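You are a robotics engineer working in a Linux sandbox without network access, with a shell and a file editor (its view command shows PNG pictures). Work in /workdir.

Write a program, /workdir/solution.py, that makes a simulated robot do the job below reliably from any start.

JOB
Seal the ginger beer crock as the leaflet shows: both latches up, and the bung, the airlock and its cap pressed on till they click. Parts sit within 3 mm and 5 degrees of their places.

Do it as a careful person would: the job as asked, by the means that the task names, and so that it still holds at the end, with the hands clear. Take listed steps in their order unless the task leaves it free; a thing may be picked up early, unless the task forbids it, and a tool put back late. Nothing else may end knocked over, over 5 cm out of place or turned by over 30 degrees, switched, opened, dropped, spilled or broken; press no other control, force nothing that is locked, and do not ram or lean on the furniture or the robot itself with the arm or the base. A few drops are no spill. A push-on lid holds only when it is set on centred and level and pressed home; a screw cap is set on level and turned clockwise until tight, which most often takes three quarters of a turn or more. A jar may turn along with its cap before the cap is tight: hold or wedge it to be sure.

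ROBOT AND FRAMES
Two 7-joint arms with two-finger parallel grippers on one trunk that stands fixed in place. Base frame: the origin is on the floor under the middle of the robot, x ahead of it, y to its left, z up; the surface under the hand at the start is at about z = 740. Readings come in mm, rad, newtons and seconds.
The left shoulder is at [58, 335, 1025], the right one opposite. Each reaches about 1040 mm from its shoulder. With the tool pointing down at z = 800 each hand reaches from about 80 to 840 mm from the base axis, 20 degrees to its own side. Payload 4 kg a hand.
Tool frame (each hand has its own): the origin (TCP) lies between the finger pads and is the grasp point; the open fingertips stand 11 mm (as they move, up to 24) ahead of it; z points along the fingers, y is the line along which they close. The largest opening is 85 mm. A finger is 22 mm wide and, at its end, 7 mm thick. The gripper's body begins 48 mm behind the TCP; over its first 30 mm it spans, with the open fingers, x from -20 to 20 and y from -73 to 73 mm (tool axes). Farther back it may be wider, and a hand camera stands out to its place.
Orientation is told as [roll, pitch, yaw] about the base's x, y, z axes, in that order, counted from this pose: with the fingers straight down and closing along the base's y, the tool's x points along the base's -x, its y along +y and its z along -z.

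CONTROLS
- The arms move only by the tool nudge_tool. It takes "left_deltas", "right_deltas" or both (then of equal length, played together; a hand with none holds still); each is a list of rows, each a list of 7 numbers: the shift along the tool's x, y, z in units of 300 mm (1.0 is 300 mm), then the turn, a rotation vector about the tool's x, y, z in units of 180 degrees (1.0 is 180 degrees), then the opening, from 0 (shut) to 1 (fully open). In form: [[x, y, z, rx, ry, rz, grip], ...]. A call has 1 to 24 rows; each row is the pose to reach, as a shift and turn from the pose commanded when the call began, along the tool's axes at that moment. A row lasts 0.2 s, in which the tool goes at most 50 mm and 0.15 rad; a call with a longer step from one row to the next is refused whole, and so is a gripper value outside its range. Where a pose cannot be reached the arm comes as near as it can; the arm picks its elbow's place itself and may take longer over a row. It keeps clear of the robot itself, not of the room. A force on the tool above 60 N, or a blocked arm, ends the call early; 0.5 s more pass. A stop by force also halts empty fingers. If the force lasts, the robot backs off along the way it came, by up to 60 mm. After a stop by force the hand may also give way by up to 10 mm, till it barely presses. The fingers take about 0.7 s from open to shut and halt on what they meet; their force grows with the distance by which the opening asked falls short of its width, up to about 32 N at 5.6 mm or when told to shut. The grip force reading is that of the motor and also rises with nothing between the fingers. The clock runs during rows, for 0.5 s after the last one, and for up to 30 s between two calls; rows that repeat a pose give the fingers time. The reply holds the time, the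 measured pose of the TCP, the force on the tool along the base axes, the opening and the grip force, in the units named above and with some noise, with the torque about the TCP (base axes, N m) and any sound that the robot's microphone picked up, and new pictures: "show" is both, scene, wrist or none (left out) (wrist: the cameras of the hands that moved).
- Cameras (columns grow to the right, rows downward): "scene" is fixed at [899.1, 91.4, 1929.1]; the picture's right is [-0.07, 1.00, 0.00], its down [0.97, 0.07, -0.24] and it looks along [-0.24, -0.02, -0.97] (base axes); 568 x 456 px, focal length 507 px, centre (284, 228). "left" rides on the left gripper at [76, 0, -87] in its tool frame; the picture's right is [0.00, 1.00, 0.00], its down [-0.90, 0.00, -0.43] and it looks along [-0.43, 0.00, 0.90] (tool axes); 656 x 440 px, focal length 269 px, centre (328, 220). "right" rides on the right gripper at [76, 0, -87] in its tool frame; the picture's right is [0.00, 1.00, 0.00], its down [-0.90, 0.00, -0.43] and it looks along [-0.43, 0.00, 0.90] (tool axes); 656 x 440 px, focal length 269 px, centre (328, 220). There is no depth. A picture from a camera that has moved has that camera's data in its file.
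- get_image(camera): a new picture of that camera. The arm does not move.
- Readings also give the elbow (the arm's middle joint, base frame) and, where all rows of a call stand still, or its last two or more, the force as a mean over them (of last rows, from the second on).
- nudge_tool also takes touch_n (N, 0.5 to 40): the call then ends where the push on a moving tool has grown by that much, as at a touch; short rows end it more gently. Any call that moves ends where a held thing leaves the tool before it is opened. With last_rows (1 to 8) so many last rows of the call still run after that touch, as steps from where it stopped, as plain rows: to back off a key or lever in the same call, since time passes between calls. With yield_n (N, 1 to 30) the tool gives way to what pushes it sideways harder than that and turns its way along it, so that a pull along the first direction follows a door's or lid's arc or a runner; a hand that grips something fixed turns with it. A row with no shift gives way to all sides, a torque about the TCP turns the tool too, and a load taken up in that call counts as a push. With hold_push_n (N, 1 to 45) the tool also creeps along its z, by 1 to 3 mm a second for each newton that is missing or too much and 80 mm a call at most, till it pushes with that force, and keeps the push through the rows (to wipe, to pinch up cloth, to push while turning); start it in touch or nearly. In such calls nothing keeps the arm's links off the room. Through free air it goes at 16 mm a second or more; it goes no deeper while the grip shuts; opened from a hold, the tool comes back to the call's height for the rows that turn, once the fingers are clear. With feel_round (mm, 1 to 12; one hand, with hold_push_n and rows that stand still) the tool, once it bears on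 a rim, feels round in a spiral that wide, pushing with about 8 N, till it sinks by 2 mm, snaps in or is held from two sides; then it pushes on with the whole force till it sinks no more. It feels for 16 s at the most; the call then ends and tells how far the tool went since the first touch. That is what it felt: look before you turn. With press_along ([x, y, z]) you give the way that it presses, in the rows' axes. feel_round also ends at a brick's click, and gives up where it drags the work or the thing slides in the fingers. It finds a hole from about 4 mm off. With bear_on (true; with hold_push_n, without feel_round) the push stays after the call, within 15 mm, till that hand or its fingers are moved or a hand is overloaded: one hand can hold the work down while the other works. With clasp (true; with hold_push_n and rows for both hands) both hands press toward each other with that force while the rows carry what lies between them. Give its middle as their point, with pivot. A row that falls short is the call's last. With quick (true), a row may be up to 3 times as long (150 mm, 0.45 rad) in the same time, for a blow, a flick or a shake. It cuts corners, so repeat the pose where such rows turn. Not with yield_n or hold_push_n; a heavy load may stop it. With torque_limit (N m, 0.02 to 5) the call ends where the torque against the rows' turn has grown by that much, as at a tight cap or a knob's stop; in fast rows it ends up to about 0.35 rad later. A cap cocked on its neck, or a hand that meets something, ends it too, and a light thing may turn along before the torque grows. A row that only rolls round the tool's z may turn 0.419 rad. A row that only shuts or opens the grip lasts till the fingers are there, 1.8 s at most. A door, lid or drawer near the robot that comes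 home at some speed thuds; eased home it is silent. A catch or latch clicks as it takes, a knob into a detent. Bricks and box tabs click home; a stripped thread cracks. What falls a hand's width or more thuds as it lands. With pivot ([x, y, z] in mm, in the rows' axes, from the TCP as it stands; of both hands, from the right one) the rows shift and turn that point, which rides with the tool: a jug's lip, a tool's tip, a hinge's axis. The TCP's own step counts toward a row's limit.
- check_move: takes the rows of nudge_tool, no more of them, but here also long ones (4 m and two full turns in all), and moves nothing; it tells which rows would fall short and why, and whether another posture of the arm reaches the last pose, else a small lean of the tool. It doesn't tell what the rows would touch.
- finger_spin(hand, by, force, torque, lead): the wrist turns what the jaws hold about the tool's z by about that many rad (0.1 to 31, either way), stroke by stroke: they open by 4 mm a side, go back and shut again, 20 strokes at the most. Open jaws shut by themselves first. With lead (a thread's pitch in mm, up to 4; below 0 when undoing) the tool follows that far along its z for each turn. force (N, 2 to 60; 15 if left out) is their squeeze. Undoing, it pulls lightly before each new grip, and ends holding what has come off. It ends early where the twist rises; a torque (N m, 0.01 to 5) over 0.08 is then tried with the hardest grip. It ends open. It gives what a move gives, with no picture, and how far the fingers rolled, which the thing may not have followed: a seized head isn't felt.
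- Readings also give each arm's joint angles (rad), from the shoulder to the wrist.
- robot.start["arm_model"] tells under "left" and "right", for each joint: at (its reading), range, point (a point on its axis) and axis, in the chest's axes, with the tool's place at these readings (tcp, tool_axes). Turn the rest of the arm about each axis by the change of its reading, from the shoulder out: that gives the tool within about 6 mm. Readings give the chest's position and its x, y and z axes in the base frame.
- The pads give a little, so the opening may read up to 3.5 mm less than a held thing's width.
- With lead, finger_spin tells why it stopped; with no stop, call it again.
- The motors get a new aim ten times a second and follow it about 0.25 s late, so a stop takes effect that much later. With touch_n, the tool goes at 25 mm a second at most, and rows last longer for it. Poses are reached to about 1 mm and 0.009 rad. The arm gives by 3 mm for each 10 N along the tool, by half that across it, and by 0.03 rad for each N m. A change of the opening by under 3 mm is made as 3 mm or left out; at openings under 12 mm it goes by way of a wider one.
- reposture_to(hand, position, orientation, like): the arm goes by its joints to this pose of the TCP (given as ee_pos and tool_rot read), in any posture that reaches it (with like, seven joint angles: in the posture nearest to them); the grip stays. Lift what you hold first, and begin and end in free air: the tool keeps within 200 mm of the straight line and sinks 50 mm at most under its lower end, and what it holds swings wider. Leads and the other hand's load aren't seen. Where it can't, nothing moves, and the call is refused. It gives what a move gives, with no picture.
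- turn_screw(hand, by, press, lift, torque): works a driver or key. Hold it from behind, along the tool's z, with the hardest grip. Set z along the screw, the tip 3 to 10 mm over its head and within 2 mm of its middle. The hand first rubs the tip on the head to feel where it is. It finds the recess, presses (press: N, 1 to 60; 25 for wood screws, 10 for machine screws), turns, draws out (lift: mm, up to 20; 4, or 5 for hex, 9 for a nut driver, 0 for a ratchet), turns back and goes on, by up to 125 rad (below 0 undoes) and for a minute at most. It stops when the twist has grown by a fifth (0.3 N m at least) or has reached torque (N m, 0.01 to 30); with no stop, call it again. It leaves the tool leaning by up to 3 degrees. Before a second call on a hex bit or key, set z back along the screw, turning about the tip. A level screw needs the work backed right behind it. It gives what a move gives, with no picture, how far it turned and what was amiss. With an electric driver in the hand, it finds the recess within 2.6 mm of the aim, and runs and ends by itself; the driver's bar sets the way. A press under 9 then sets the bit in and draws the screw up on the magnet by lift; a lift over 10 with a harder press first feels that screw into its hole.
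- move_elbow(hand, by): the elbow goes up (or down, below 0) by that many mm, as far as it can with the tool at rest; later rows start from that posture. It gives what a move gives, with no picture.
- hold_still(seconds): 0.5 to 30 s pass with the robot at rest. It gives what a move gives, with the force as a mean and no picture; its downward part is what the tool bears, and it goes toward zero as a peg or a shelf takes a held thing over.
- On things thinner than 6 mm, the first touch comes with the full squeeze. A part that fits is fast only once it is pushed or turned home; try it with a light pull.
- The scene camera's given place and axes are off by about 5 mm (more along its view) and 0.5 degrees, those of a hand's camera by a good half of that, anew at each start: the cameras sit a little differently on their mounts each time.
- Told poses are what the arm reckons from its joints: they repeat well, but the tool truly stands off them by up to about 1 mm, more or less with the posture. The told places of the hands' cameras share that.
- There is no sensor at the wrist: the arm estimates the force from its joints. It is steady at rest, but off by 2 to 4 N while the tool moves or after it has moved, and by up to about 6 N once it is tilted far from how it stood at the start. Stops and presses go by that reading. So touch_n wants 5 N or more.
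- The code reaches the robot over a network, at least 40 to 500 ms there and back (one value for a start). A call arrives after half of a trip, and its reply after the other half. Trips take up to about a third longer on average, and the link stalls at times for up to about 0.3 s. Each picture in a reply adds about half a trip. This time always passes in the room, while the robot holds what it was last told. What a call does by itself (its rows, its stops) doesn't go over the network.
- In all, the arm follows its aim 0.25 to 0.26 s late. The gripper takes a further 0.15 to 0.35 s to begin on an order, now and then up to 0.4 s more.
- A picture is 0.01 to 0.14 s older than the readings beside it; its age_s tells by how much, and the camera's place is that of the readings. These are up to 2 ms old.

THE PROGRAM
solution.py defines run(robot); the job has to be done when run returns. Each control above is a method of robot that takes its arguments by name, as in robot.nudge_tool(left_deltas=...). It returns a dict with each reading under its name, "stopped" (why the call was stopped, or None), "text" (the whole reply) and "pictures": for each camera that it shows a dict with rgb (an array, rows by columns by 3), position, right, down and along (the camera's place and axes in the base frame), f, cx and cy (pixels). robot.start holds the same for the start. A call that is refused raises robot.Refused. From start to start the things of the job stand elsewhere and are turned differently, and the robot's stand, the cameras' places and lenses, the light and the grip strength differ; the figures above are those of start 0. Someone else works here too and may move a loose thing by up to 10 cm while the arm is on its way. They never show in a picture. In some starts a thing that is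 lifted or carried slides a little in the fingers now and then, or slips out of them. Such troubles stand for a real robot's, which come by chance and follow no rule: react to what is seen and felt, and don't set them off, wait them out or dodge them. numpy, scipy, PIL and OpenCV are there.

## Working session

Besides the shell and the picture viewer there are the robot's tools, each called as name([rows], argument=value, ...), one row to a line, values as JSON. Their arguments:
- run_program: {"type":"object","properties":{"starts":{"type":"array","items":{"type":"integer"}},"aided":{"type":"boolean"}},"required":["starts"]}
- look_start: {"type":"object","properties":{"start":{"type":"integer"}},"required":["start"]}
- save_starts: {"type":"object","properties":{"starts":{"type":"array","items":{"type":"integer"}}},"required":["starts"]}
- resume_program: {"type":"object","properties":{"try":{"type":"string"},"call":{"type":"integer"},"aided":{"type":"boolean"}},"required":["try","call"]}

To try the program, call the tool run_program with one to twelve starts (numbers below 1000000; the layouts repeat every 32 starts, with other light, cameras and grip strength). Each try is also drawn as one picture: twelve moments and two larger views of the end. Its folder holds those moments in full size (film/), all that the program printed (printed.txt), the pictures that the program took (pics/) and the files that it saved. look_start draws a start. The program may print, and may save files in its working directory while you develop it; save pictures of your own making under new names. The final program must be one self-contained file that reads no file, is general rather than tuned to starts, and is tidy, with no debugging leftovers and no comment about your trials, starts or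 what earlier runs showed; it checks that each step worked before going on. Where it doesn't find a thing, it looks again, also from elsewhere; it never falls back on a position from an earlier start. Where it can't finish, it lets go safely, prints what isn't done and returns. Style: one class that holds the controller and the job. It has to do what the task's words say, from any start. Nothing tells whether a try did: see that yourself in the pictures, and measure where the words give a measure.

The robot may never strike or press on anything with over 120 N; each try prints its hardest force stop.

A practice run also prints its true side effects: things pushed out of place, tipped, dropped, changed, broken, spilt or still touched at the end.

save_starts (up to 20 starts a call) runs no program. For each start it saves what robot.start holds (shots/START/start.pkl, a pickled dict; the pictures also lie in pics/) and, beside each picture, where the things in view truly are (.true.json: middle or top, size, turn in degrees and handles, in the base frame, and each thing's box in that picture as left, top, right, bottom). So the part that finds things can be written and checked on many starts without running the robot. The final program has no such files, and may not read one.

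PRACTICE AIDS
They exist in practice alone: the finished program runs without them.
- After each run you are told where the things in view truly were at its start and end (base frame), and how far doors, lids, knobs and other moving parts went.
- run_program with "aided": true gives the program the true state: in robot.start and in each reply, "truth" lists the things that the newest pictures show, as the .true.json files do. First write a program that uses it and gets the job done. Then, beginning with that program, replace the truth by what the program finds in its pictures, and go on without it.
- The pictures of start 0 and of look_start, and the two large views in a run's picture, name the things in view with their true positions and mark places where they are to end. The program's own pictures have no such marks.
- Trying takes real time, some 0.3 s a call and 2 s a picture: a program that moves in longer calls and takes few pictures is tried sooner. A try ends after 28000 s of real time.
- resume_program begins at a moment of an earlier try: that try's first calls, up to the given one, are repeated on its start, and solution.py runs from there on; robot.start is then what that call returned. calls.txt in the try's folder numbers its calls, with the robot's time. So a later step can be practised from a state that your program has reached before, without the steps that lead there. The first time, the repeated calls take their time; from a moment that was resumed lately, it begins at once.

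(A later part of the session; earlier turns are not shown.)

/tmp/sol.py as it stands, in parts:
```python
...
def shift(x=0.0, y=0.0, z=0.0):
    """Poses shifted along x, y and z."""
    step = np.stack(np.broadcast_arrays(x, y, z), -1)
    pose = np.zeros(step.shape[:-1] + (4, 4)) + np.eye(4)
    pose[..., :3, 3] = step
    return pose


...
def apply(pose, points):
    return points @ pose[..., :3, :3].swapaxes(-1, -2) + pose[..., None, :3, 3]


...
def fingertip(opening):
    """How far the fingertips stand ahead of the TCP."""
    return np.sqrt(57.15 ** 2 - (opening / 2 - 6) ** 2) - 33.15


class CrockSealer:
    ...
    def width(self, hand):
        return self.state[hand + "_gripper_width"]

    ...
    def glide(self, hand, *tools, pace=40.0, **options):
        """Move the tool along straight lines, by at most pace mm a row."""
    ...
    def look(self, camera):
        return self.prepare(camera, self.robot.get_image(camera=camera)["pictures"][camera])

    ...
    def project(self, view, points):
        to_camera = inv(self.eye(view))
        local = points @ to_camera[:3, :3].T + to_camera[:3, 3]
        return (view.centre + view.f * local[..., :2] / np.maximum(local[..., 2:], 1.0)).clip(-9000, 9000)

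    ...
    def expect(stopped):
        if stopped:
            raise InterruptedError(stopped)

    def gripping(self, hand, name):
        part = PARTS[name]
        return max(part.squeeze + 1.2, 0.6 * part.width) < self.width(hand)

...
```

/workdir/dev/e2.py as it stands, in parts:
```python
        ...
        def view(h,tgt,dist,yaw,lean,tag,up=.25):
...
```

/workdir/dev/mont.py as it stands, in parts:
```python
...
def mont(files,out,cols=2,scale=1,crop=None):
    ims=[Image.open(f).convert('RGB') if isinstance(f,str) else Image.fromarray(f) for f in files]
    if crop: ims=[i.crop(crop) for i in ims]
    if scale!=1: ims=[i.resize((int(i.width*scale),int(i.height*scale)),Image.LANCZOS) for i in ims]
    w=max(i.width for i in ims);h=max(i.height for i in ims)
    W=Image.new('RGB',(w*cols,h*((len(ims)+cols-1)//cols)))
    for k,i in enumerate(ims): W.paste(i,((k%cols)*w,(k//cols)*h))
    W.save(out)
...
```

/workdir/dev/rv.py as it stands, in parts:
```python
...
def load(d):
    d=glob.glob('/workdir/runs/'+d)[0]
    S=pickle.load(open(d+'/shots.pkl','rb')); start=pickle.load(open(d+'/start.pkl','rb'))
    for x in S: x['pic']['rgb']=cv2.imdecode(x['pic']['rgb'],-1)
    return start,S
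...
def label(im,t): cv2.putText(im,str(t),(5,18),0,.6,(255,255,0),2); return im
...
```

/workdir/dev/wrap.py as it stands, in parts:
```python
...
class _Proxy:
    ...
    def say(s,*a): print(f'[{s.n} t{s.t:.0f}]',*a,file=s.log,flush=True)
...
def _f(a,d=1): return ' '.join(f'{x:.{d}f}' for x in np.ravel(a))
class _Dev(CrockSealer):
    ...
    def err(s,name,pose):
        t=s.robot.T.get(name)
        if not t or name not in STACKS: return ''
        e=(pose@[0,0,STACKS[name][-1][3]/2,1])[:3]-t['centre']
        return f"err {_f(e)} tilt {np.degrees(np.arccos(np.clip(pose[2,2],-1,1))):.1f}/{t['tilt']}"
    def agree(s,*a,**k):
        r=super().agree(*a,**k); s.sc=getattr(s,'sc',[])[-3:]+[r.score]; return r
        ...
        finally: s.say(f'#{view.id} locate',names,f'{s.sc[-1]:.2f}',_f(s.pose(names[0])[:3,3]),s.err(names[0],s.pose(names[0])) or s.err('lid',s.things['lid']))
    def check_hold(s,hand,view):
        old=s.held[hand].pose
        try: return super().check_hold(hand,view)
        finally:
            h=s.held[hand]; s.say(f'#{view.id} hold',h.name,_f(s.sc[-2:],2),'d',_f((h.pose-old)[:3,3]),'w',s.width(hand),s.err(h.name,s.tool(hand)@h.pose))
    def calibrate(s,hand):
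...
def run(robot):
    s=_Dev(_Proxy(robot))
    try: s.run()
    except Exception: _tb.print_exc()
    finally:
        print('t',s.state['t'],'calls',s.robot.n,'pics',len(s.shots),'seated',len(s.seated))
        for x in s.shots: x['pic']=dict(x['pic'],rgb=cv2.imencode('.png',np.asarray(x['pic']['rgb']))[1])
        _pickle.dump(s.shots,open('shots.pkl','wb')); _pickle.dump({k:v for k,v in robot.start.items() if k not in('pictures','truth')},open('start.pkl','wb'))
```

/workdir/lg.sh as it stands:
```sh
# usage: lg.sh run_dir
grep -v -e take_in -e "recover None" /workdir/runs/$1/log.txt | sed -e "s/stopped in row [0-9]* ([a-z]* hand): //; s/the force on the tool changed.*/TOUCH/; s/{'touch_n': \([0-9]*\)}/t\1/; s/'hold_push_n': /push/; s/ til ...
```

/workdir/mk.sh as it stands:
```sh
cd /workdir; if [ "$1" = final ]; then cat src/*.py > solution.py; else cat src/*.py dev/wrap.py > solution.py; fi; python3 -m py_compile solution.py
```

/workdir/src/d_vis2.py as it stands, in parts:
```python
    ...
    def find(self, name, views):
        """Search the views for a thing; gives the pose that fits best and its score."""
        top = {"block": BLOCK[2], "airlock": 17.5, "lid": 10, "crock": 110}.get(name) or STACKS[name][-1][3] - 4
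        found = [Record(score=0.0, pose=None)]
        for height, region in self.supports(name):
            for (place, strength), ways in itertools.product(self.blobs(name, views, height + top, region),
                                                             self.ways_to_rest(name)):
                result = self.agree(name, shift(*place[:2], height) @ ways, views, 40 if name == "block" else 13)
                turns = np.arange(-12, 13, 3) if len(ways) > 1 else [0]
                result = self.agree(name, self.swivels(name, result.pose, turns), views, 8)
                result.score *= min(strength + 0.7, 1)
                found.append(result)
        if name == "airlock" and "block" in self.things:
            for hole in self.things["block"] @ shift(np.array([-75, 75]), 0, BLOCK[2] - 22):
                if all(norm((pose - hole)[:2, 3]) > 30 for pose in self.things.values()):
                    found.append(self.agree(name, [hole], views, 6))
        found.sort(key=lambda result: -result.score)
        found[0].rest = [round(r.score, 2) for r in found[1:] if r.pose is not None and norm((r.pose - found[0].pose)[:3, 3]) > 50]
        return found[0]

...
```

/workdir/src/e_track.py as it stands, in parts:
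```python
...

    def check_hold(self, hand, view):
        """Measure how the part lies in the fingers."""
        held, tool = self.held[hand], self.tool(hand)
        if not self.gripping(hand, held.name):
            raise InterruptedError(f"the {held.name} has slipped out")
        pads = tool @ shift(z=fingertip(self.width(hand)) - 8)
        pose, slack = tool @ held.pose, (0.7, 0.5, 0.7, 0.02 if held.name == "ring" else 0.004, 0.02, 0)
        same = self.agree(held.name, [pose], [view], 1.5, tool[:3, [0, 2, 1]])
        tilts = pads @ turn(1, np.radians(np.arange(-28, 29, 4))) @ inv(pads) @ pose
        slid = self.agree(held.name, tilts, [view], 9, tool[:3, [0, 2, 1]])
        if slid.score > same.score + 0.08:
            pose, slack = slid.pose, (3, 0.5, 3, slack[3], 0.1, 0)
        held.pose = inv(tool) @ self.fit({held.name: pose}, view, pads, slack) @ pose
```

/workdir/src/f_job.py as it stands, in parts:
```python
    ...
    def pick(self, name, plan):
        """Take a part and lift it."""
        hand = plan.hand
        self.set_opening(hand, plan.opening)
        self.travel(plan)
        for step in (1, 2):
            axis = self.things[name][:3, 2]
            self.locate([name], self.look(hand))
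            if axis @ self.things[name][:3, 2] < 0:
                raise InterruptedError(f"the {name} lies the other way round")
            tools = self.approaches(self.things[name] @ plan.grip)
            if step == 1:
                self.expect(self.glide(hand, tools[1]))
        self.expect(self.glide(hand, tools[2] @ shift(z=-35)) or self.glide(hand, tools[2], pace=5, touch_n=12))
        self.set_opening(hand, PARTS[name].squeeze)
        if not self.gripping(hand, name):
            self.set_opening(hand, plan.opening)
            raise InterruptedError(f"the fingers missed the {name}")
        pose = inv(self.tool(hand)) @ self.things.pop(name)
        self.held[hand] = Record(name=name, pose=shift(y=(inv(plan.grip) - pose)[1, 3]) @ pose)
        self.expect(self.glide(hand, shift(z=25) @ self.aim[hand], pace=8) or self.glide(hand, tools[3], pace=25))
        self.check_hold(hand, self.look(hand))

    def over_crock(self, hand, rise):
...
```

View /workdir/m.png

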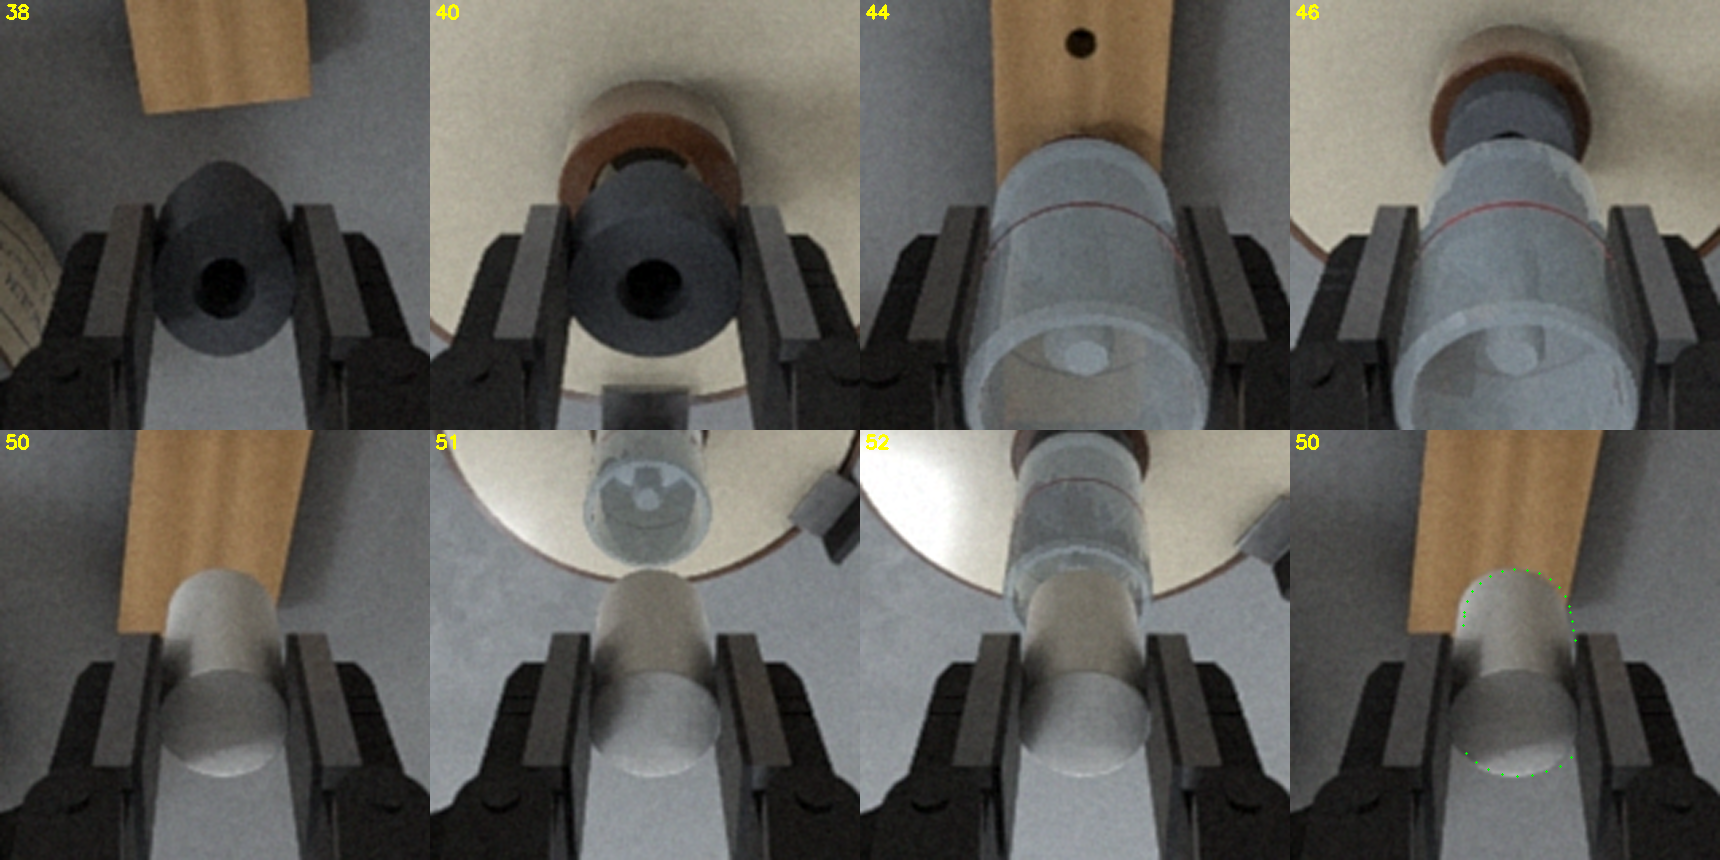

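```bash
cd /workdir && python3 - <<'E'
from dev.ed import *
fn('check_hold','''
    def check_hold(self, hand, view):
        """Measure how the part lies in the fingers."""
        held, tool = self.held[hand], self.tool(hand)
        if not self.gripping(hand, held.name):
            raise InterruptedError(f"the {held.name} has slipped out")
        self.agree(held.name, [tool @ held.pose], [view], 1.5, tool[:3, [0, 2, 1]])
''')
rep('''        self.expect(self.glide(hand, shift(z=25) @ self.aim[hand], pace=8) or''','''        self.check_hold(hand, self.look(hand))
        self.expect(self.glide(hand, shift(z=25) @ self.aim[hand], pace=8) or''')
rep('''        found[0].rest = [round(r.score, 2) for r in found[1:] if r.pose is not None and norm((r.pose - found[0].pose)[:3, 3]) > 50]\n''','')
s=open('dev/wrap.py').read()
s=s.replace("""h=s.held[hand]; s.say(f'#{view.id} hold',h.name,_f(s.sc[-2:],2),'d',_f((h.pose-old)[:3,3]),'w',s.width(hand),s.err(h.name,s.tool(hand)@h.pose))""",
"""h=s.held[hand]; t=s.robot.T.get(h.name); s.shots[view.id]['tag']='hold'
            tr=_f((inv(s.tool(hand))@np.append(t['centre'],1))[:3]) if t else ''
            s.say(f'#{view.id} hold',h.name,_f(s.sc[-1:],2),'d',_f((h.pose-old)[:3,3]),'w',s.width(hand),s.err(h.name,s.tool(hand)@h.pose),'true',tr)""")
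open('dev/wrap.py','w').write(s)
E
sh mk.sh
```

```text
(no output)
```

run_program(starts=[19,6,10,2,7,9,13,14], aided=true)

```text
start 19: the program ran to its end; ended at 423 s after 263 calls; force stops 0; side effects: none; picture: runs/018_start19/film.png
truly, at the start (base frame, mm): stoneware crock middle [536.0, -15.0, 799.0], turned 134.0 degrees; sealing ring middle [592.0, -474.0, 756.0], turned -90.0 degrees; crock lid middle [618.0, 286.0, 757.0], turned -51.0 degrees; airlock float middle [582.0, -228.0, 787.0], turned -93.0 degrees; rubber bung middle [532.0, -226.0, 783.0], turned -93.0 degrees; airlock middle [716.0, -119.0, 757.0], turned -68.0 degrees; airlock cap middle [627.0, -230.0, 776.0], turned -93.0 degrees; right crock latch middle [451.0, 76.0, 821.0], turned to 100.0 degrees (shut 0.0, open 100.0); left crock latch middle [622.0, -105.0, 821.0], turned to 100.0 degrees (shut 0.0, open 100.0); wooden parts block middle [607.0, -229.0, 754.0], turned -93.0 degrees
truly, at the end (base frame, mm): stoneware crock middle [538.0, -18.0, 799.0], turned 133.0 degrees; sealing ring middle [537.0, -18.0, 848.0], turned -47.0 degrees; crock lid middle [539.0, -18.0, 869.0], turned -97.0 degrees; airlock float middle [540.0, -18.0, 925.0], turned -79.0 degrees; rubber bung middle [539.0, -18.0, 886.0], turned -78.0 degrees; airlock middle [539.0, -18.0, 914.0], turned -121.0 degrees; airlock cap middle [627.0, -230.0, 776.0], turned -93.0 degrees; right crock latch middle [478.0, 47.0, 859.0], turned to -0.0 degrees (shut 0.0, open 100.0); leaflet middle [884.0, -5.0, 873.0], turned -89.0 degrees; left crock latch middle [599.0, -83.0, 859.0], turned to -0.0 degrees (shut 0.0, open 100.0); wooden parts block middle [607.0, -229.0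, 754.0], turned -93.0 degrees
truly, parts that move: right crock latch turns from 0 (shut) to 100 (open) degrees: 100 at the start, -0 to 100 on the way, -0 at the end; left crock latch turns from 0 (shut) to 100 (open) degrees: 100 at the start, -0 to 100 on the way, -0 at the end
float: the float doesn't sit right
float: the float isn't to be seen
float: the float isn't to be seen
float: the float isn't to be seen
Traceback (most recent call last):
  File "solution.py", line 1431, in run
    try: s.run()
         ~~~~~^^
  File "solution.py", line 1356, in run
    self.do(step)
    ~~~~~~~^^^^^^
  File "solution.py", line 1428, in do
    s.say('=====',step,f'cpu {_time.process_time():.0f}'); return super().do(step)
                                                                  ~~~~~~~~~~^^^^^^
  File "solution.py", line 1352, in do
    raise RuntimeError(f"the {step} couldn't be done")
RuntimeError: the float couldn't be done
t 422.6 calls 263 pics 86 seated 4

start 6: the program ran to its end; ended at 288 s after 177 calls; force stops 0; side effects: none; picture: runs/018_start6/film.png
truly, at the start (base frame, mm): stoneware crock middle [589.0, 12.0, 799.0], turned 55.0 degrees; sealing ring middle [741.0, -394.0, 756.0], turned -101.0 degrees; crock lid middle [680.0, 353.0, 757.0], turned -46.0 degrees; airlock float middle [749.0, -198.0, 787.0], turned -106.0 degrees; rubber bung middle [701.0, -184.0, 783.0], turned -106.0 degrees; airlock middle [583.0, -198.0, 757.0], turned -49.0 degrees; airlock cap middle [792.0, -211.0, 776.0], turned -106.0 degrees; left crock latch middle [517.0, -90.0, 821.0], turned to 100.0 degrees (shut 0.0, open 100.0); right crock latch middle [661.0, 114.0, 821.0], turned to 100.0 degrees (shut 0.0, open 100.0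)
truly, at the end (base frame, mm): stoneware crock middle [590.0, 11.0, 799.0], turned 55.0 degrees; sealing ring middle [590.0, 12.0, 848.0], turned -70.0 degrees; crock lid middle [591.0, 12.0, 869.0], turned -92.0 degrees; airlock float middle [749.0, -198.0, 787.0], turned -106.0 degrees; rubber bung middle [591.0, 12.0, 886.0], turned -93.0 degrees; airlock middle [583.0, -198.0, 757.0], turned -49.0 degrees; airlock cap middle [792.0, -211.0, 776.0], turned -106.0 degrees; left crock latch middle [539.0, -61.0, 859.0], turned to -0.0 degrees (shut 0.0, open 100.0); wooden parts block middle [773.0, -205.0, 754.0], turned -106.0 degrees; wooden cross rest middle [740.0, -393.0, 746.0], turned -101.0 degrees; right crock latch middle [641.0, 84.0, 859.0], turned to -0.0 degrees (shut 0.0, open 100.0)
truly, parts that move: left crock latch turns from 0 (shut) to 100 (open) degrees: 100 at the start, -0 to 100 on the way, -0 at the end; right crock latch turns from 0 (shut) to 100 (open) degrees: 100 at the start, -0 to 100 on the way, -0 at the end
airlock: the airlock isn't where it was
airlock: the airlock isn't where it was
airlock: the airlock isn't where it was
airlock: the airlock isn't where it was
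Traceback (most recent call last):
  File "solution.py", line 1431, in run
    try: s.run()
         ~~~~~^^
  File "solution.py", line 1356, in run
    self.do(step)
    ~~~~~~~^^^^^^
  File "solution.py", line 1428, in do
    s.say('=====',step,f'cpu {_time.process_time():.0f}'); return super().do(step)
                                                                  ~~~~~~~~~~^^^^^^
  File "solution.py", line 1352, in do
    raise RuntimeError(f"the {step} couldn't be done")
RuntimeError: the airlock couldn't be done
t 287.4 calls 177 pics 59 seated 3

start 10: the program ran to its end; ended at 498 s after 256 calls; force stops 0; side effects: none; picture: runs/018_start10/film.png
truly, at the start (base frame, mm): stoneware crock middle [598.0, -37.0, 799.0], turned -16.0 degrees; sealing ring middle [558.0, -514.0, 756.0], turned -117.0 degrees; crock lid middle [592.0, 270.0, 757.0], turned -138.0 degrees; airlock float middle [628.0, -269.0, 787.0], turned -128.0 degrees; rubber bung middle [589.0, -239.0, 783.0], turned -128.0 degrees; airlock middle [707.0, -331.0, 783.0], turned -128.0 degrees; airlock cap middle [664.0, -297.0, 776.0], turned -128.0 degrees; left crock latch middle [478.0, -4.0, 821.0], turned to 100.0 degrees (shut 0.0, open 100.0); wooden parts block middle [648.0, -285.0, 754.0], turned -128.0 degrees; wooden cross rest middle [558.0, -514.0, 746.0], turned -117.0 degrees; right crock latch middle [718.0, -71.0, 821.0], turned to 100.0 degrees (shut 0.0, open 100.0)
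truly, at the end (base frame, mm): stoneware crock middle [608.0, -40.0, 799.0], turned -16.0 degrees; sealing ring middle [609.0, -38.0, 848.0], turned -86.0 degrees; crock lid middle [609.0, -40.0, 869.0], turned 161.0 degrees; airlock float middle [610.0, -39.0, 925.0], turned -94.0 degrees; rubber bung middle [609.0, -40.0, 886.0], turned -111.0 degrees; airlock middle [609.0, -40.0, 914.0], turned -105.0 degrees; airlock cap middle [664.0, -297.0, 776.0], turned -128.0 degrees; right crock latch middle [693.0, -64.0, 859.0], turned to -0.0 degrees (shut 0.0, open 100.0); left crock latch middle [523.0, -15.0, 859.0], turned to -0.0 degrees (shut 0.0, open 100.0); leaflet middle [881.0, -45.0, 873.0], turned -88.0 degrees
truly, parts that move: left crock latch turns from 0 (shut) to 100 (open) degrees: 100 at the start, -0 to 100 on the way, -0 at the end; right crock latch turns from 0 (shut) to 100 (open) degrees: 100 at the start, -0 to 100 on the way, -0 at the end
float: the float doesn't sit right
float: the float isn't to be seen
float: the float isn't to be seen
float: the float isn't to be seen
Traceback (most recent call last):
  File "solution.py", line 1431, in run
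    try: s.run()
         ~~~~~^^
  File "solution.py", line 1356, in run
    self.do(step)
    ~~~~~~~^^^^^^
  File "solution.py", line 1428, in do
    s.say('=====',step,f'cpu {_time.process_time():.0f}'); return super().do(step)
                                                                  ~~~~~~~~~~^^^^^^
  File "solution.py", line 1352, in do
    raise RuntimeError(f"the {step} couldn't be done")
RuntimeError: the float couldn't be done
t 497.4 calls 256 pics 86 seated 4

start 2: the program ran to its end; ended at 514 s after 272 calls; force stops 0; side effects: none; picture: runs/018_start2/film.png
truly, at the start (base frame, mm): stoneware crock middle [599.0, 51.0, 799.0], turned 33.0 degrees; sealing ring middle [761.0, -387.0, 756.0], turned -96.0 degrees; crock lid middle [619.0, 324.0, 757.0], turned -152.0 degrees; airlock float middle [630.0, -140.0, 787.0], turned -93.0 degrees; rubber bung middle [580.0, -137.0, 783.0], turned -93.0 degrees; airlock middle [816.0, -2.0, 757.0], turned 39.0 degrees; airlock cap middle [675.0, -143.0, 776.0], turned -93.0 degrees; left crock latch middle [494.0, -17.0, 821.0], turned to 100.0 degrees (shut 0.0, open 100.0); right crock latch middle [704.0, 118.0, 821.0], turned to 100.0 degrees (shut 0.0, open 100.0); wooden parts block middle [655.0, -141.0, 754.0], turned -93.0 degrees
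truly, at the end (base frame, mm): stoneware crock middle [599.0, 51.0, 799.0], turned 34.0 degrees; sealing ring middle [599.0, 50.0, 848.0], turned -52.0 degrees; crock lid middle [598.0, 53.0, 869.0], turned 165.0 degrees; airlock float middle [630.0, -140.0, 787.0], turned -94.0 degrees; airlock middle [599.0, 53.0, 914.0], turned -150.0 degrees; airlock cap middle [675.0, -142.0, 776.0], turned -94.0 degrees; right crock latch middle [673.0, 101.0, 859.0], turned to -0.0 degrees (shut 0.0, open 100.0); left crock latch middle [526.0, 1.0, 859.0], turned to -0.0 degrees (shut 0.0, open 100.0); leaflet middle [994.0, 22.0, 873.0], turned -90.0 degrees
truly, parts that move: left crock latch turns from 0 (shut) to 100 (open) degrees: 100 at the start, -0 to 100 on the way, -0 at the end; right crock latch turns from 0 (shut) to 100 (open) degrees: 100 at the start, -0 to 100 on the way, -0 at the end
airlock: the airlock doesn't sit right
airlock: the airlock isn't to be seen
airlock: the airlock isn't to be seen
airlock: the airlock isn't to be seen
Traceback (most recent call last):
  File "solution.py", line 1431, in run
    try: s.run()
         ~~~~~^^
  File "solution.py", line 1356, in run
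    self.do(step)
    ~~~~~~~^^^^^^
  File "solution.py", line 1428, in do
    s.say('=====',step,f'cpu {_time.process_time():.0f}'); return super().do(step)
                                                                  ~~~~~~~~~~^^^^^^
  File "solution.py", line 1352, in do
    raise RuntimeError(f"the {step} couldn't be done")
RuntimeError: the airlock couldn't be done
t 513.7 calls 272 pics 92 seated 3

start 7: the program ran to its end; ended at 411 s after 246 calls; force stops 0; side effects: none; picture: runs/018_start7/film.png
truly, at the start (base frame, mm): stoneware crock middle [544.0, -173.0, 799.0], turned 144.0 degrees; sealing ring middle [691.0, -556.0, 756.0], turned -104.0 degrees; crock lid middle [577.0, 176.0, 757.0], turned -18.0 degrees; airlock float middle [652.0, -347.0, 787.0], turned -92.0 degrees; rubber bung middle [602.0, -345.0, 783.0], turned -92.0 degrees; airlock middle [741.0, -227.0, 757.0], turned -126.0 degrees; airlock cap middle [697.0, -349.0, 776.0], turned -92.0 degrees; right crock latch middle [442.0, -101.0, 821.0], turned to 100.0 degrees (shut 0.0, open 100.0); left crock latch middle [645.0, -246.0, 821.0], turned to 100.0 degrees (shut 0.0, open 100.0); wooden parts block middle [677.0, -348.0, 754.0], turned -92.0 degrees; wooden cross rest middle [691.0, -556.0, 746.0], turned -104.0 degrees
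truly, at the end (base frame, mm): stoneware crock middle [547.0, -173.0, 799.0], turned 143.0 degrees; sealing ring middle [547.0, -173.0, 848.0], turned -46.0 degrees; crock lid middle [548.0, -173.0, 869.0], turned -35.0 degrees; airlock float middle [549.0, -172.0, 925.0], turned -78.0 degrees; airlock middle [548.0, -173.0, 914.0], turned 105.0 degrees; airlock cap middle [697.0, -349.0, 776.0], turned -92.0 degrees; right crock latch middle [476.0, -119.0, 859.0], turned to -0.0 degrees (shut 0.0, open 100.0); left crock latch middle [617.0, -227.0, 859.0], turned to -0.0 degrees (shut 0.0, open 100.0)
truly, parts that move: right crock latch turns from 0 (shut) to 100 (open) degrees: 100 at the start, -0 to 100 on the way, -0 at the end; left crock latch turns from 0 (shut) to 100 (open) degrees: 100 at the start, -0 to 100 on the way, -0 at the end
float: the float doesn't sit right
float: the float isn't to be seen
float: the float isn't to be seen
float: the float isn't to be seen
Traceback (most recent call last):
  File "solution.py", line 1431, in run
    try: s.run()
         ~~~~~^^
  File "solution.py", line 1356, in run
    self.do(step)
    ~~~~~~~^^^^^^
  File "solution.py", line 1428, in do
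    s.say('=====',step,f'cpu {_time.process_time():.0f}'); return super().do(step)
                                                                  ~~~~~~~~~~^^^^^^
  File "solution.py", line 1352, in do
    raise RuntimeError(f"the {step} couldn't be done")
RuntimeError: the float couldn't be done
t 410.2 calls 246 pics 80 seated 4

start 9: the program ran to its end; ended at 438 s after 268 calls; force stops 0; side effects: none; picture: runs/018_start9/film.png
truly, at the start (base frame, mm): stoneware crock middle [659.0, 140.0, 799.0], turned 101.0 degrees; sealing ring middle [792.0, -237.0, 756.0], turned -99.0 degrees; crock lid middle [681.0, 459.0, 757.0], turned 71.0 degrees; airlock float middle [571.0, -43.0, 787.0], turned -89.0 degrees; rubber bung middle [521.0, -44.0, 783.0], turned -89.0 degrees; airlock middle [501.0, -164.0, 757.0], turned 137.0 degrees; airlock cap middle [616.0, -42.0, 776.0], turned -89.0 degrees; wooden parts block middle [596.0, -43.0, 754.0], turned -89.0 degrees; right crock latch middle [635.0, 262.0, 821.0], turned to 100.0 degrees (shut 0.0, open 100.0); left crock latch middle [684.0, 18.0, 821.0], turned to 100.0 degrees (shut 0.0, open 100.0)
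truly, at the end (base frame, mm): stoneware crock middle [659.0, 140.0, 799.0], turned 101.0 degrees; sealing ring middle [659.0, 140.0, 848.0], turned -67.0 degrees; crock lid middle [660.0, 141.0, 869.0], turned 25.0 degrees; airlock float middle [661.0, 142.0, 925.0], turned -73.0 degrees; rubber bung middle [660.0, 141.0, 886.0], turned -48.0 degrees; airlock middle [660.0, 141.0, 914.0], turned -105.0 degrees; airlock cap middle [616.0, -42.0, 776.0], turned -89.0 degrees; right crock latch middle [642.0, 227.0, 859.0], turned to -0.0 degrees (shut 0.0, open 100.0); left crock latch middle [676.0, 53.0, 859.0], turned to -0.0 degrees (shut 0.0, open 100.0); leaflet middle [945.0, 99.0, 873.0], turned -90.0 degrees; wooden parts block middle [596.0, -42.0, 754.0], turned -89.0 degrees
truly, parts that move: right crock latch turns from 0 (shut) to 100 (open) degrees: 100 at the start, -0 to 100 on the way, -0 at the end; left crock latch turns from 0 (shut) to 100 (open) degrees: 100 at the start, -0 to 100 on the way, -0 at the end
float: the float doesn't sit right
float: the float isn't to be seen
float: the float isn't to be seen
float: the float isn't to be seen
Traceback (most recent call last):
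  File "solution.py", line 1431, in run
    try: s.run()
         ~~~~~^^
  File "solution.py", line 1356, in run
    self.do(step)
    ~~~~~~~^^^^^^
  File "solution.py", line 1428, in do
    s.say('=====',step,f'cpu {_time.process_time():.0f}'); return super().do(step)
                                                                  ~~~~~~~~~~^^^^^^
  File "solution.py", line 1352, in do
    raise RuntimeError(f"the {step} couldn't be done")
RuntimeError: the float couldn't be done
t 438.2 calls 268 pics 86 seated 4

start 13: the program ran to its end; ended at 520 s after 283 calls; force stops 0; side effects: none; picture: runs/018_start13/film.png
truly, at the start (base frame, mm): stoneware crock middle [570.0, 39.0, 799.0], turned -92.0 degrees; sealing ring middle [767.0, -346.0, 756.0], turned -94.0 degrees; crock lid middle [580.0, 283.0, 757.0], turned -106.0 degrees; airlock float middle [646.0, -146.0, 787.0], turned -75.0 degrees; rubber bung middle [598.0, -159.0, 783.0], turned -75.0 degrees; airlock middle [761.0, -12.0, 757.0], turned 170.0 degrees; airlock cap middle [690.0, -135.0, 776.0], turned -75.0 degrees; right crock latch middle [565.0, -85.0, 821.0], turned to 100.0 degrees (shut 0.0, open 100.0); wooden parts block middle [671.0, -140.0, 754.0], turned -75.0 degrees; left crock latch middle [575.0, 164.0, 821.0], turned to 100.0 degrees (shut 0.0, open 100.0); wooden cross rest middle [767.0, -346.0, 746.0], turned -94.0 degrees
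truly, at the end (base frame, mm): stoneware crock middle [573.0, 37.0, 799.0], turned -93.0 degrees; crock lid middle [572.0, 37.0, 869.0], turned -151.0 degrees; airlock float middle [573.0, 37.0, 925.0], turned -60.0 degrees; airlock middle [572.0, 37.0, 914.0], turned -144.0 degrees; airlock cap middle [690.0, -135.0, 776.0], turned -75.0 degrees; left crock latch middle [578.0, 126.0, 859.0], turned to -0.0 degrees (shut 0.0, open 100.0); leaflet middle [944.0, 72.0, 873.0], turned -90.0 degrees; right crock latch middle [567.0, -51.0, 859.0], turned to -0.0 degrees (shut 0.0, open 100.0)
truly, parts that move: right crock latch turns from 0 (shut) to 100 (open) degrees: 100 at the start, -0 to 100 on the way, -0 at the end; left crock latch turns from 0 (shut) to 100 (open) degrees: 100 at the start, -0 to 100 on the way, -0 at the end
ring: stopped (right hand): the held thing left the tool; the commanded pose is now the measured one
float: the float doesn't sit right
float: the float isn't to be seen
float: the float isn't to be seen
float: the float isn't to be seen
Traceback (most recent call last):
  File "solution.py", line 1431, in run
    try: s.run()
         ~~~~~^^
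  File "solution.py", line 1356, in run
    self.do(step)
    ~~~~~~~^^^^^^
  File "solution.py", line 1428, in do
    s.say('=====',step,f'cpu {_time.process_time():.0f}'); return super().do(step)
                                                                  ~~~~~~~~~~^^^^^^
  File "solution.py", line 1352, in do
    raise RuntimeError(f"the {step} couldn't be done")
RuntimeError: the float couldn't be done
t 519.6 calls 283 pics 94 seated 4

start 14: the program ran to its end; ended at 414 s after 245 calls; force stops 0; side effects: none; picture: runs/018_start14/film.png
truly, at the start (base frame, mm): stoneware crock middle [656.0, -120.0, 799.0], turned -102.0 degrees; sealing ring middle [845.0, -485.0, 756.0], turned -83.0 degrees; crock lid middle [612.0, 119.0, 757.0], turned 174.0 degrees; airlock float middle [768.0, -316.0, 787.0], turned -93.0 degrees; rubber bung middle [718.0, -313.0, 783.0], turned -93.0 degrees; airlock middle [572.0, -293.0, 757.0], turned -42.0 degrees; airlock cap middle [813.0, -319.0, 776.0], turned -93.0 degrees; right crock latch middle [629.0, -241.0, 821.0], turned to 100.0 degrees (shut 0.0, open 100.0); left crock latch middle [682.0, 2.0, 821.0], turned to 100.0 degrees (shut 0.0, open 100.0); wooden parts block middle [793.0, -318.0, 754.0], turned -93.0 degrees
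truly, at the end (base frame, mm): stoneware crock middle [655.0, -119.0, 799.0], turned -102.0 degrees; sealing ring middle [656.0, -120.0, 848.0], turned -39.0 degrees; crock lid middle [655.0, -118.0, 869.0], turned 144.0 degrees; airlock float middle [656.0, -119.0, 925.0], turned -79.0 degrees; airlock middle [655.0, -118.0, 914.0], turned 105.0 degrees; airlock cap middle [813.0, -319.0, 776.0], turned -93.0 degrees; left crock latch middle [674.0, -33.0, 859.0], turned to -0.0 degrees (shut 0.0, open 100.0); right crock latch middle [636.0, -206.0, 859.0], turned to -0.0 degrees (shut 0.0, open 100.0); leaflet middle [937.0, -29.0, 873.0], turned -100.0 degrees
truly, parts that move: right crock latch turns from 0 (shut) to 100 (open) degrees: 100 at the start, 0 to 100 on the way, -0 at the end; left crock latch turns from 0 (shut) to 100 (open) degrees: 100 at the start, -0 to 100 on the way, -0 at the end
float: the float doesn't sit right
float: the float isn't to be seen
float: the float isn't to be seen
float: the float isn't to be seen
Traceback (most recent call last):
  File "solution.py", line 1431, in run
    try: s.run()
         ~~~~~^^
  File "solution.py", line 1356, in run
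    self.do(step)
    ~~~~~~~^^^^^^
  File "solution.py", line 1428, in do
    s.say('=====',step,f'cpu {_time.process_time():.0f}'); return super().do(step)
                                                                  ~~~~~~~~~~^^^^^^
  File "solution.py", line 1352, in do
    raise RuntimeError(f"the {step} couldn't be done")
RuntimeError: the float couldn't be done
t 413.7 calls 245 pics 80 seated 4
```

```bash
cd /workdir && sed -i 's/except Exception: _tb.print_exc()/except Exception: s.say(_tb.format_exc()); print("CRASH",_tb.format_exc().splitlines()[-1])/' dev/wrap.py && for s in 19 6 10 2 7 9 13 14; do echo == $s; sh lg.sh 018_start$s | grep -e hold -e confirm -e left\ the | awk '{ if ($4=="hold") {k=$5; v=$(NF-2)" "$(NF-1)" "$NF; if(k!=p) printf "\n%s %s:", $3,k; printf " [%s %s t%s]", $6, v, $(NF-4); p=k} else if ($4=="confirm") printf " => %s", $7; else printf " LEFT"}' | sed 's/t[0-9.]*\///g'; echo; done | cut -c1-220
```

```text
== 19

#14 ring: [0.81 -0.6 75.1 21.5 t-0.0] [0.86 -0.1 75.6 21.3 0] [0.83 -0.8 75.3 21.4 3] [0.79 -0.2 75.9 21.1 3] => 0.88
#27 lid: [0.84 -0.6 0.3 18.7 t0.0] [0.80 -0.4 0.1 19.2 0] [0.78 -1.2 -0.3 19.3 0] [0.81 -0.9 -0.2 18.7 t0.0] => 0.87
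#40 bung: [0.59 -0.3 -0.1 25.7 1] [0.46 -0.2 0.1 25.9 1] [0.44 0.4 -0.0 25.0 1] [0.60 0.8 -0.3 25.2 1] => 0.82
#47 airlock: [0.56 -11.6 0.0 10.6 90] [0.37 -11.0 -0.0 11.7 90] [0.54 -11.8 -0.2 11.2 1] [0.59 -11.5 -0.5 11.5 1] => 0.49
#54 float: [0.60 0.2 -0.2 28.7 t-0.5] [0.58 0.6 0.8 29.4 t0.2] [0.60 0.8 0.1 29.1 0] [0.60 0.2 0.4 29.5 0] => 0.00
== 6

#14 ring: [0.74 2.4 75.5 20.6 t0.0] [0.65 2.0 74.9 21.1 0] [0.51 2.5 74.5 20.5 3] [0.60 1.7 75.0 20.2 3] => 0.77
#27 lid: [0.86 -1.2 0.7 19.1 t0.0] [0.62 -1.1 0.7 19.5 0] [0.85 -1.3 0.9 19.1 0] [0.88 -0.4 0.6 19.2 t0.1] => 0.89
#40 bung: [0.49 0.4 0.4 26.2 t0.0] [0.39 0.8 0.3 25.6 1] [0.35 0.2 0.3 26.1 0] [0.53 0.6 -0.5 25.5 0] => 0.80
== 10

#14 ring: [0.42 2.4 74.3 21.0 t-0.0] [0.39 1.9 74.5 21.7 0] [0.40 2.3 74.3 20.9 3] [0.39 1.8 73.9 19.6 3] => 0.80
#27 lid: [0.88 0.1 -0.0 19.3 t0.0] [0.85 0.4 -0.0 19.5 t0.2] [0.61 -0.5 0.4 20.0 0] [0.72 0.2 -0.5 19.0 0] => 0.87
#40 bung: [0.40 -1.6 -0.7 26.0 t0.0] [0.34 -1.8 -0.2 26.1 0] [0.46 -1.4 0.3 25.8 0] [0.49 -1.9 -1.0 25.7 0] => 0.75
#47 airlock: [0.64 -2.0 -0.6 21.7 1] [0.57 -1.5 -1.0 21.3 1] [0.43 -1.3 -0.2 21.3 1] [0.47 -1.8 -0.8 21.9 1] => 0.54
#54 float: [0.36 -1.9 -0.1 28.7 t-0.5] [0.34 -1.7 -0.3 29.4 t0.2] [0.55 -2.0 0.4 29.4 0] [0.47 -2.2 -0.1 29.4 0] => 0.00
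== 2

#14 ring: [0.34 -3.4 74.5 20.4 t0.0] [0.25 -3.6 74.6 20.5 0] [0.36 -3.2 75.0 20.3 3] [0.36 -3.8 74.7 20.2 3] => 0.66
#27 lid: [0.80 0.8 0.0 18.8 t-0.0] [0.76 1.5 0.1 18.8 t-0.0] [0.82 1.1 -0.3 18.6 0] [0.85 1.0 -0.1 18.7 0] => 0.87
#40 bung: [0.55 -1.9 0.0 27.8 t0.0] [0.56 -1.4 0.7 27.7 0] [0.47 -1.8 0.8 28.4 0] [0.73 -1.7 0.7 27.3 0] => 0.84
#47 airlock: [0.76 -8.8 -0.3 7.8 90] [0.63 -9.2 -0.4 8.8 90] [0.49 -10.2 -0.0 8.1 90] [0.63 -10.0 -0.2 15.5 91] [0.56 -10.3 -0.3 15.6 91] [0.43 -9.5 0.2 14.8 1] [0.48 -9.0 -0.2 15.4 1] => 0.24
== 7

#14 ring: [0.85 -0.6 74.1 21.5 t0.0] [0.87 -0.3 74.8 21.1 0] [0.83 -0.1 74.8 20.6 3] [0.82 0.1 74.6 21.4 3] => 0.84
#21 lid: [0.75 -2.9 0.2 20.0 t-0.0] [0.85 -3.0 -0.6 20.2 0] [0.81 -2.2 -0.0 20.4 0] [0.84 -2.6 -1.0 20.3 0] => 0.89
#34 bung: [0.58 -1.5 -0.5 25.9 t-0.0] [0.43 -1.1 -0.2 25.9 t-0.0] [0.33 -1.3 0.2 26.0 0] [0.58 -2.1 -0.2 25.6 0] => 0.81
#41 airlock: [0.57 8.1 -0.4 18.0 90] [0.50 7.9 -0.3 18.3 90] [0.43 8.8 0.3 19.1 0] [0.44 8.5 -0.8 19.2 0] => 0.53
#48 float: [0.58 -0.8 0.0 29.0 t-0.5] [0.55 -0.8 0.1 28.5 t-1.0] [0.56 -1.1 0.7 29.6 0] [0.58 -1.0 -0.2 28.8 0] => 0.00
== 9

#14 ring: [0.49 1.9 75.3 19.2 2] [0.46 2.5 75.4 18.5 2] [0.46 4.2 74.5 18.2 1] [0.56 3.7 74.7 17.6 1] => 0.84
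#27 lid: [0.83 1.2 -0.5 19.3 t0.0] [0.73 0.6 -1.6 19.9 0] [0.83 0.4 -0.6 19.4 0] [0.81 0.2 -0.9 18.9 0] => 0.84
#40 bung: [0.46 -0.4 0.5 25.7 t0.0] [0.26 -0.0 0.2 25.4 t-0.3] [0.34 -0.7 -0.4 26.1 0] [0.50 -0.4 -0.4 25.2 0] => 0.73
#47 airlock: [0.68 -6.0 0.5 21.4 90] [0.69 -6.0 0.8 21.1 90] [0.68 -6.7 -0.2 21.3 t-1.3] [0.70 -6.4 0.2 21.2 0] => 0.57
#54 float: [0.33 1.6 -0.2 28.5 t-0.5] [0.43 1.5 -0.8 29.8 0] [0.41 1.2 -0.5 29.7 0] [0.50 1.0 -0.8 28.7 0] => 0.00
== 13

#15 ring: [0.31 -2.9 74.0 21.0 t0.0] [0.25 -3.1 74.4 20.8 0] LEFT [0.18 2.6 -75.8 24.4 4] [0.11 2.7 -75.4 24.6 4] [0.15 2.2 -75.8 24.9 7] [0.19 2.0 -76.0 24.1 7] => 0.63
#35 lid: [0.64 -0.6 0.7 19.2 t0.0] [0.43 -0.4 0.3 19.1 t-0.1] [0.46 -0.6 -0.0 19.4 0] [0.57 -0.4 0.1 19.9 1] => 0.88
#48 bung: [0.28 0.6 -0.8 26.0 t0.0] [0.26 0.7 -1.1 26.3 t0.3] [0.29 1.0 -0.0 26.4 0] [0.36 0.8 -0.2 25.6 t-0.4] => 0.81
#55 airlock: [0.45 8.9 0.1 14.2 90] [0.38 9.7 0.2 14.9 90] [0.39 9.7 0.3 13.5 0] [0.42 9.7 0.4 13.5 0] => 0.48
#62 float: [0.41 -2.4 -1.9 30.3 t-0.5] [0.25 -2.4 -1.7 29.9 t-0.9] [0.16 -1.4 -0.7 30.5 0] [0.30 -2.5 -1.8 31.3 0] => 0.00
== 14

#14 ring: [0.46 2.4 -74.7 18.8 2] [0.48 2.6 -74.4 20.3 2] [0.43 3.6 -75.2 18.5 1] [0.61 4.0 -74.4 18.3 1] => 0.87
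#21 lid: [0.83 -1.0 0.2 20.2 t0.0] [0.81 -0.2 -0.2 20.8 t0.4] [0.81 -0.7 -0.6 20.3 0] [0.83 -0.8 -0.5 20.5 t0.2] => 0.87
#34 bung: [0.55 1.2 -0.0 25.8 t0.0] [0.40 1.1 0.2 25.2 0] [0.40 1.5 -0.4 26.1 0] [0.60 1.3 -0.1 25.4 0] => 0.83
#41 airlock: [0.47 -8.7 -0.2 13.6 90] [0.37 -9.0 -1.2 13.5 90] [0.66 -11.6 0.2 12.3 1] [0.48 -12.0 0.7 11.8 1] => 0.63
#48 float: [0.57 -1.6 -0.2 30.5 t-0.5] [0.51 -2.3 -0.1 30.8 t-0.1] [0.66 -1.2 -0.8 30.3 0] [0.64 -2.1 -0.5 31.1 0] => 0.00
```

```bash
cd /workdir && for s in 2 13; do echo == $s; sh lg.sh 018_start$s | grep -e calib -e locate -e "hold" | head -32 | cut -d' ' -f3- | sed 's/d 0.0 0.0 0.0//; s/true.*//' | grep -v latch; done
```

```text
== 2
calibrate right -2.0 -0.8 -9.1 -0.10 0.10 0.22 err 0.7 -1.2 -0.1
#12 locate ['ring'] 0.84 760.3 -388.2 752.0 err -0.7 -1.2 0.0
#13 locate ['ring'] 0.86 760.3 -388.5 752.0 err -0.7 -1.5 0.0
#14 hold ring 0.34  w 7.7 err 3.2 1.6 0.0 
#15 hold ring 0.25  w 7.7 err 3.4 1.8 0.0 tilt 0.1/0 
#16 hold ring 0.36  w 7.7 err 0.7 3.2 -0.2 tilt 3.5/3 
#16 locate ['crock'] 0.76 599.7 49.8 740.0 err 0.7 -1.2 -0.1
#17 hold ring 0.36  w 7.7 err 1.0 3.8 -0.3 tilt 3.5/3 
#17 locate ['crock'] 0.72 599.8 49.3 740.0 err 0.8 -1.7 -0.1
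calibrate left -0.9 3.3 6.0 0.17 -0.21 0.02 err 0.2 1.3 -0.1
#25 locate ['lid'] 0.85 618.6 325.7 740.0 err -0.4 1.7 0.0
#26 locate ['lid'] 0.88 618.3 325.8 740.0 err -0.7 1.8 0.0
#27 hold lid 0.80  w 41.9 err -0.8 0.5 -0.0 
#28 hold lid 0.76  w 41.9 err -1.4 0.9 -0.0 
#29 hold lid 0.82  w 41.9 err -0.6 1.2 -0.2 tilt 0.1/0 
#29 locate ['crock'] 0.76 599.9 51.9 740.0 err 0.9 0.9 -0.1
#30 hold lid 0.85  w 41.9 err -0.4 1.1 -0.1 tilt 0.1/0 
#38 locate ['bung'] 0.76 580.2 -135.6 769.0 err 0.2 1.4 0.0
#39 locate ['bung'] 0.81 579.8 -135.7 769.0 err -0.2 1.3 0.0
#40 hold bung 0.55  w 25.3 err -0.2 0.0 0.0 
#41 hold bung 0.56  w 25.3 err -0.6 0.7 -0.2 tilt 0.1/0 
#42 hold bung 0.47  w 25.3 err -0.7 0.5 0.6 tilt 0.2/0 
#42 locate ['lid'] 0.79 599.6 52.3 852.0 err 0.6 1.3 0.0
#43 hold bung 0.73  w 30.1 err -0.6 0.4 -0.5 tilt 0.2/0 
#43 locate ['lid'] 0.82 599.4 52.2 852.0 err 0.4 1.2 0.0
#45 locate ['airlock'] 0.62 788.6 -24.9 757.5 err 0.8 -0.4 0.5 tilt 90.0/90
#46 locate ['airlock'] 0.75 788.7 -25.0 757.5 err 0.9 -0.7 0.5 tilt 90.0/90
#47 hold airlock 0.76  w 34.7 err -0.2 -0.6 -0.5 tilt 90.0/90 
== 13
calibrate right 4.3 0.8 -2.5 0.36 -0.86 1.09 err -0.4 -2.4 -0.1
#13 locate ['ring'] 0.81 766.1 -348.9 752.0 err -0.9 -2.9 0.0
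#14 locate ['ring'] 0.82 766.2 -350.1 752.0 err -0.8 -4.1 0.0
#15 hold ring 0.31  w 7.7 err 3.2 0.9 0.0 
#16 hold ring 0.25  w 7.7 err 3.1 1.3 -0.2 tilt 0.1/0 
#20 locate ['ring'] 0.62 778.7 -275.1 752.0 err 0.7 -3.1 6.0 tilt 0.0/5
#21 locate ['ring'] 0.59 778.3 -274.0 752.0 err 0.3 -2.0 6.0 tilt 0.0/5
#22 hold ring 0.18  w 8.0 err -1.9 1.8 4.0 tilt 0.0/4 
#23 hold ring 0.11  w 8.0 err -1.7 2.1 4.3 tilt 0.1/4 
#24 hold ring 0.15  w 8.0 err -1.8 1.3 4.5 tilt 3.6/7 
#24 locate ['crock'] 0.68 572.2 37.2 740.0 err 2.2 -1.8 -0.1
#25 hold ring 0.19  w 8.0 err -1.8 0.9 3.8 tilt 3.6/7 
#25 locate ['crock'] 0.60 571.9 37.0 740.0 err 1.9 -2.0 -0.1
calibrate left -1.4 -2.3 0.3 -0.02 0.08 0.47 err 1.6 1.7 -0.1
#33 locate ['lid'] 0.85 582.0 285.0 740.0 err 2.0 2.0 0.0
#34 locate ['lid'] 0.88 582.0 285.2 740.0 err 2.0 2.2 0.0
#35 hold lid 0.64  w 40.3 err 1.0 0.2 0.0 
#36 hold lid 0.43  w 40.3 err 0.6 -0.0 -0.1 
#37 hold lid 0.46  w 40.3 err 0.2 -0.7 0.2 tilt 0.2/0 
#37 locate ['crock'] 0.70 571.5 40.7 740.0 err 1.5 1.7 -0.1
#38 hold lid 0.57  w 40.3 err 0.2 -0.5 0.7 tilt 0.2/1 
#46 locate ['bung'] 0.71 598.8 -161.0 769.0 err 0.8 -2.0 0.0
#47 locate ['bung'] 0.73 599.2 -162.1 769.0 err 1.2 -3.1 0.0
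#48 hold bung 0.28  w 25.3 err 0.1 -1.1 0.0 
#49 hold bung 0.26  w 25.3 err 0.2 -1.4 0.3 
#50 hold bung 0.29  w 25.3 err -0.5 -1.0 0.4 tilt 0.1/0 
#50 locate ['lid'] 0.83 572.6 35.3 852.0 err 1.6 -1.7 0.0
#51 hold bung 0.36  w 30.1 err -0.2 -0.9 -0.4 
```

```bash
cd /workdir && python3 - <<'E'
from dev.rv import *
I=[]
for r,i in (('018_start19',7),('018_start13',8),('018_start2',7),('018_start10',9)):
    start,S=load(r); s,v=at(start,S,i); h=v.camera
    x0,y0,x1,y1=170,215,260,335; k=4.8
    im=cv2.resize(np.asarray(v.rgb)[y0:y1,x0:x1],None,fx=k,fy=k,interpolation=cv2.INTER_CUBIC); im=(255*(im/255.)**.6).astype(np.uint8).copy()
    w=s.width(h); tip=m.fingertip(85)
    for x in (11,-11):
        for y in (42.5,49.5):
            for z in (tip,tip-37.5):
                q=s.project(v,m.apply(s.tool(h),np.array([[x,-y,z]])))[0]; cv2.circle(im,(int((q[0]-x0+.5)*k),int((q[1]-y0+.5)*k)),2,(0,255,0),-1)
    I.append(label(im,f'{r[4:]} {w}'))
mont(I,'m.png',4,1)
E
```

```text
(no output)
```

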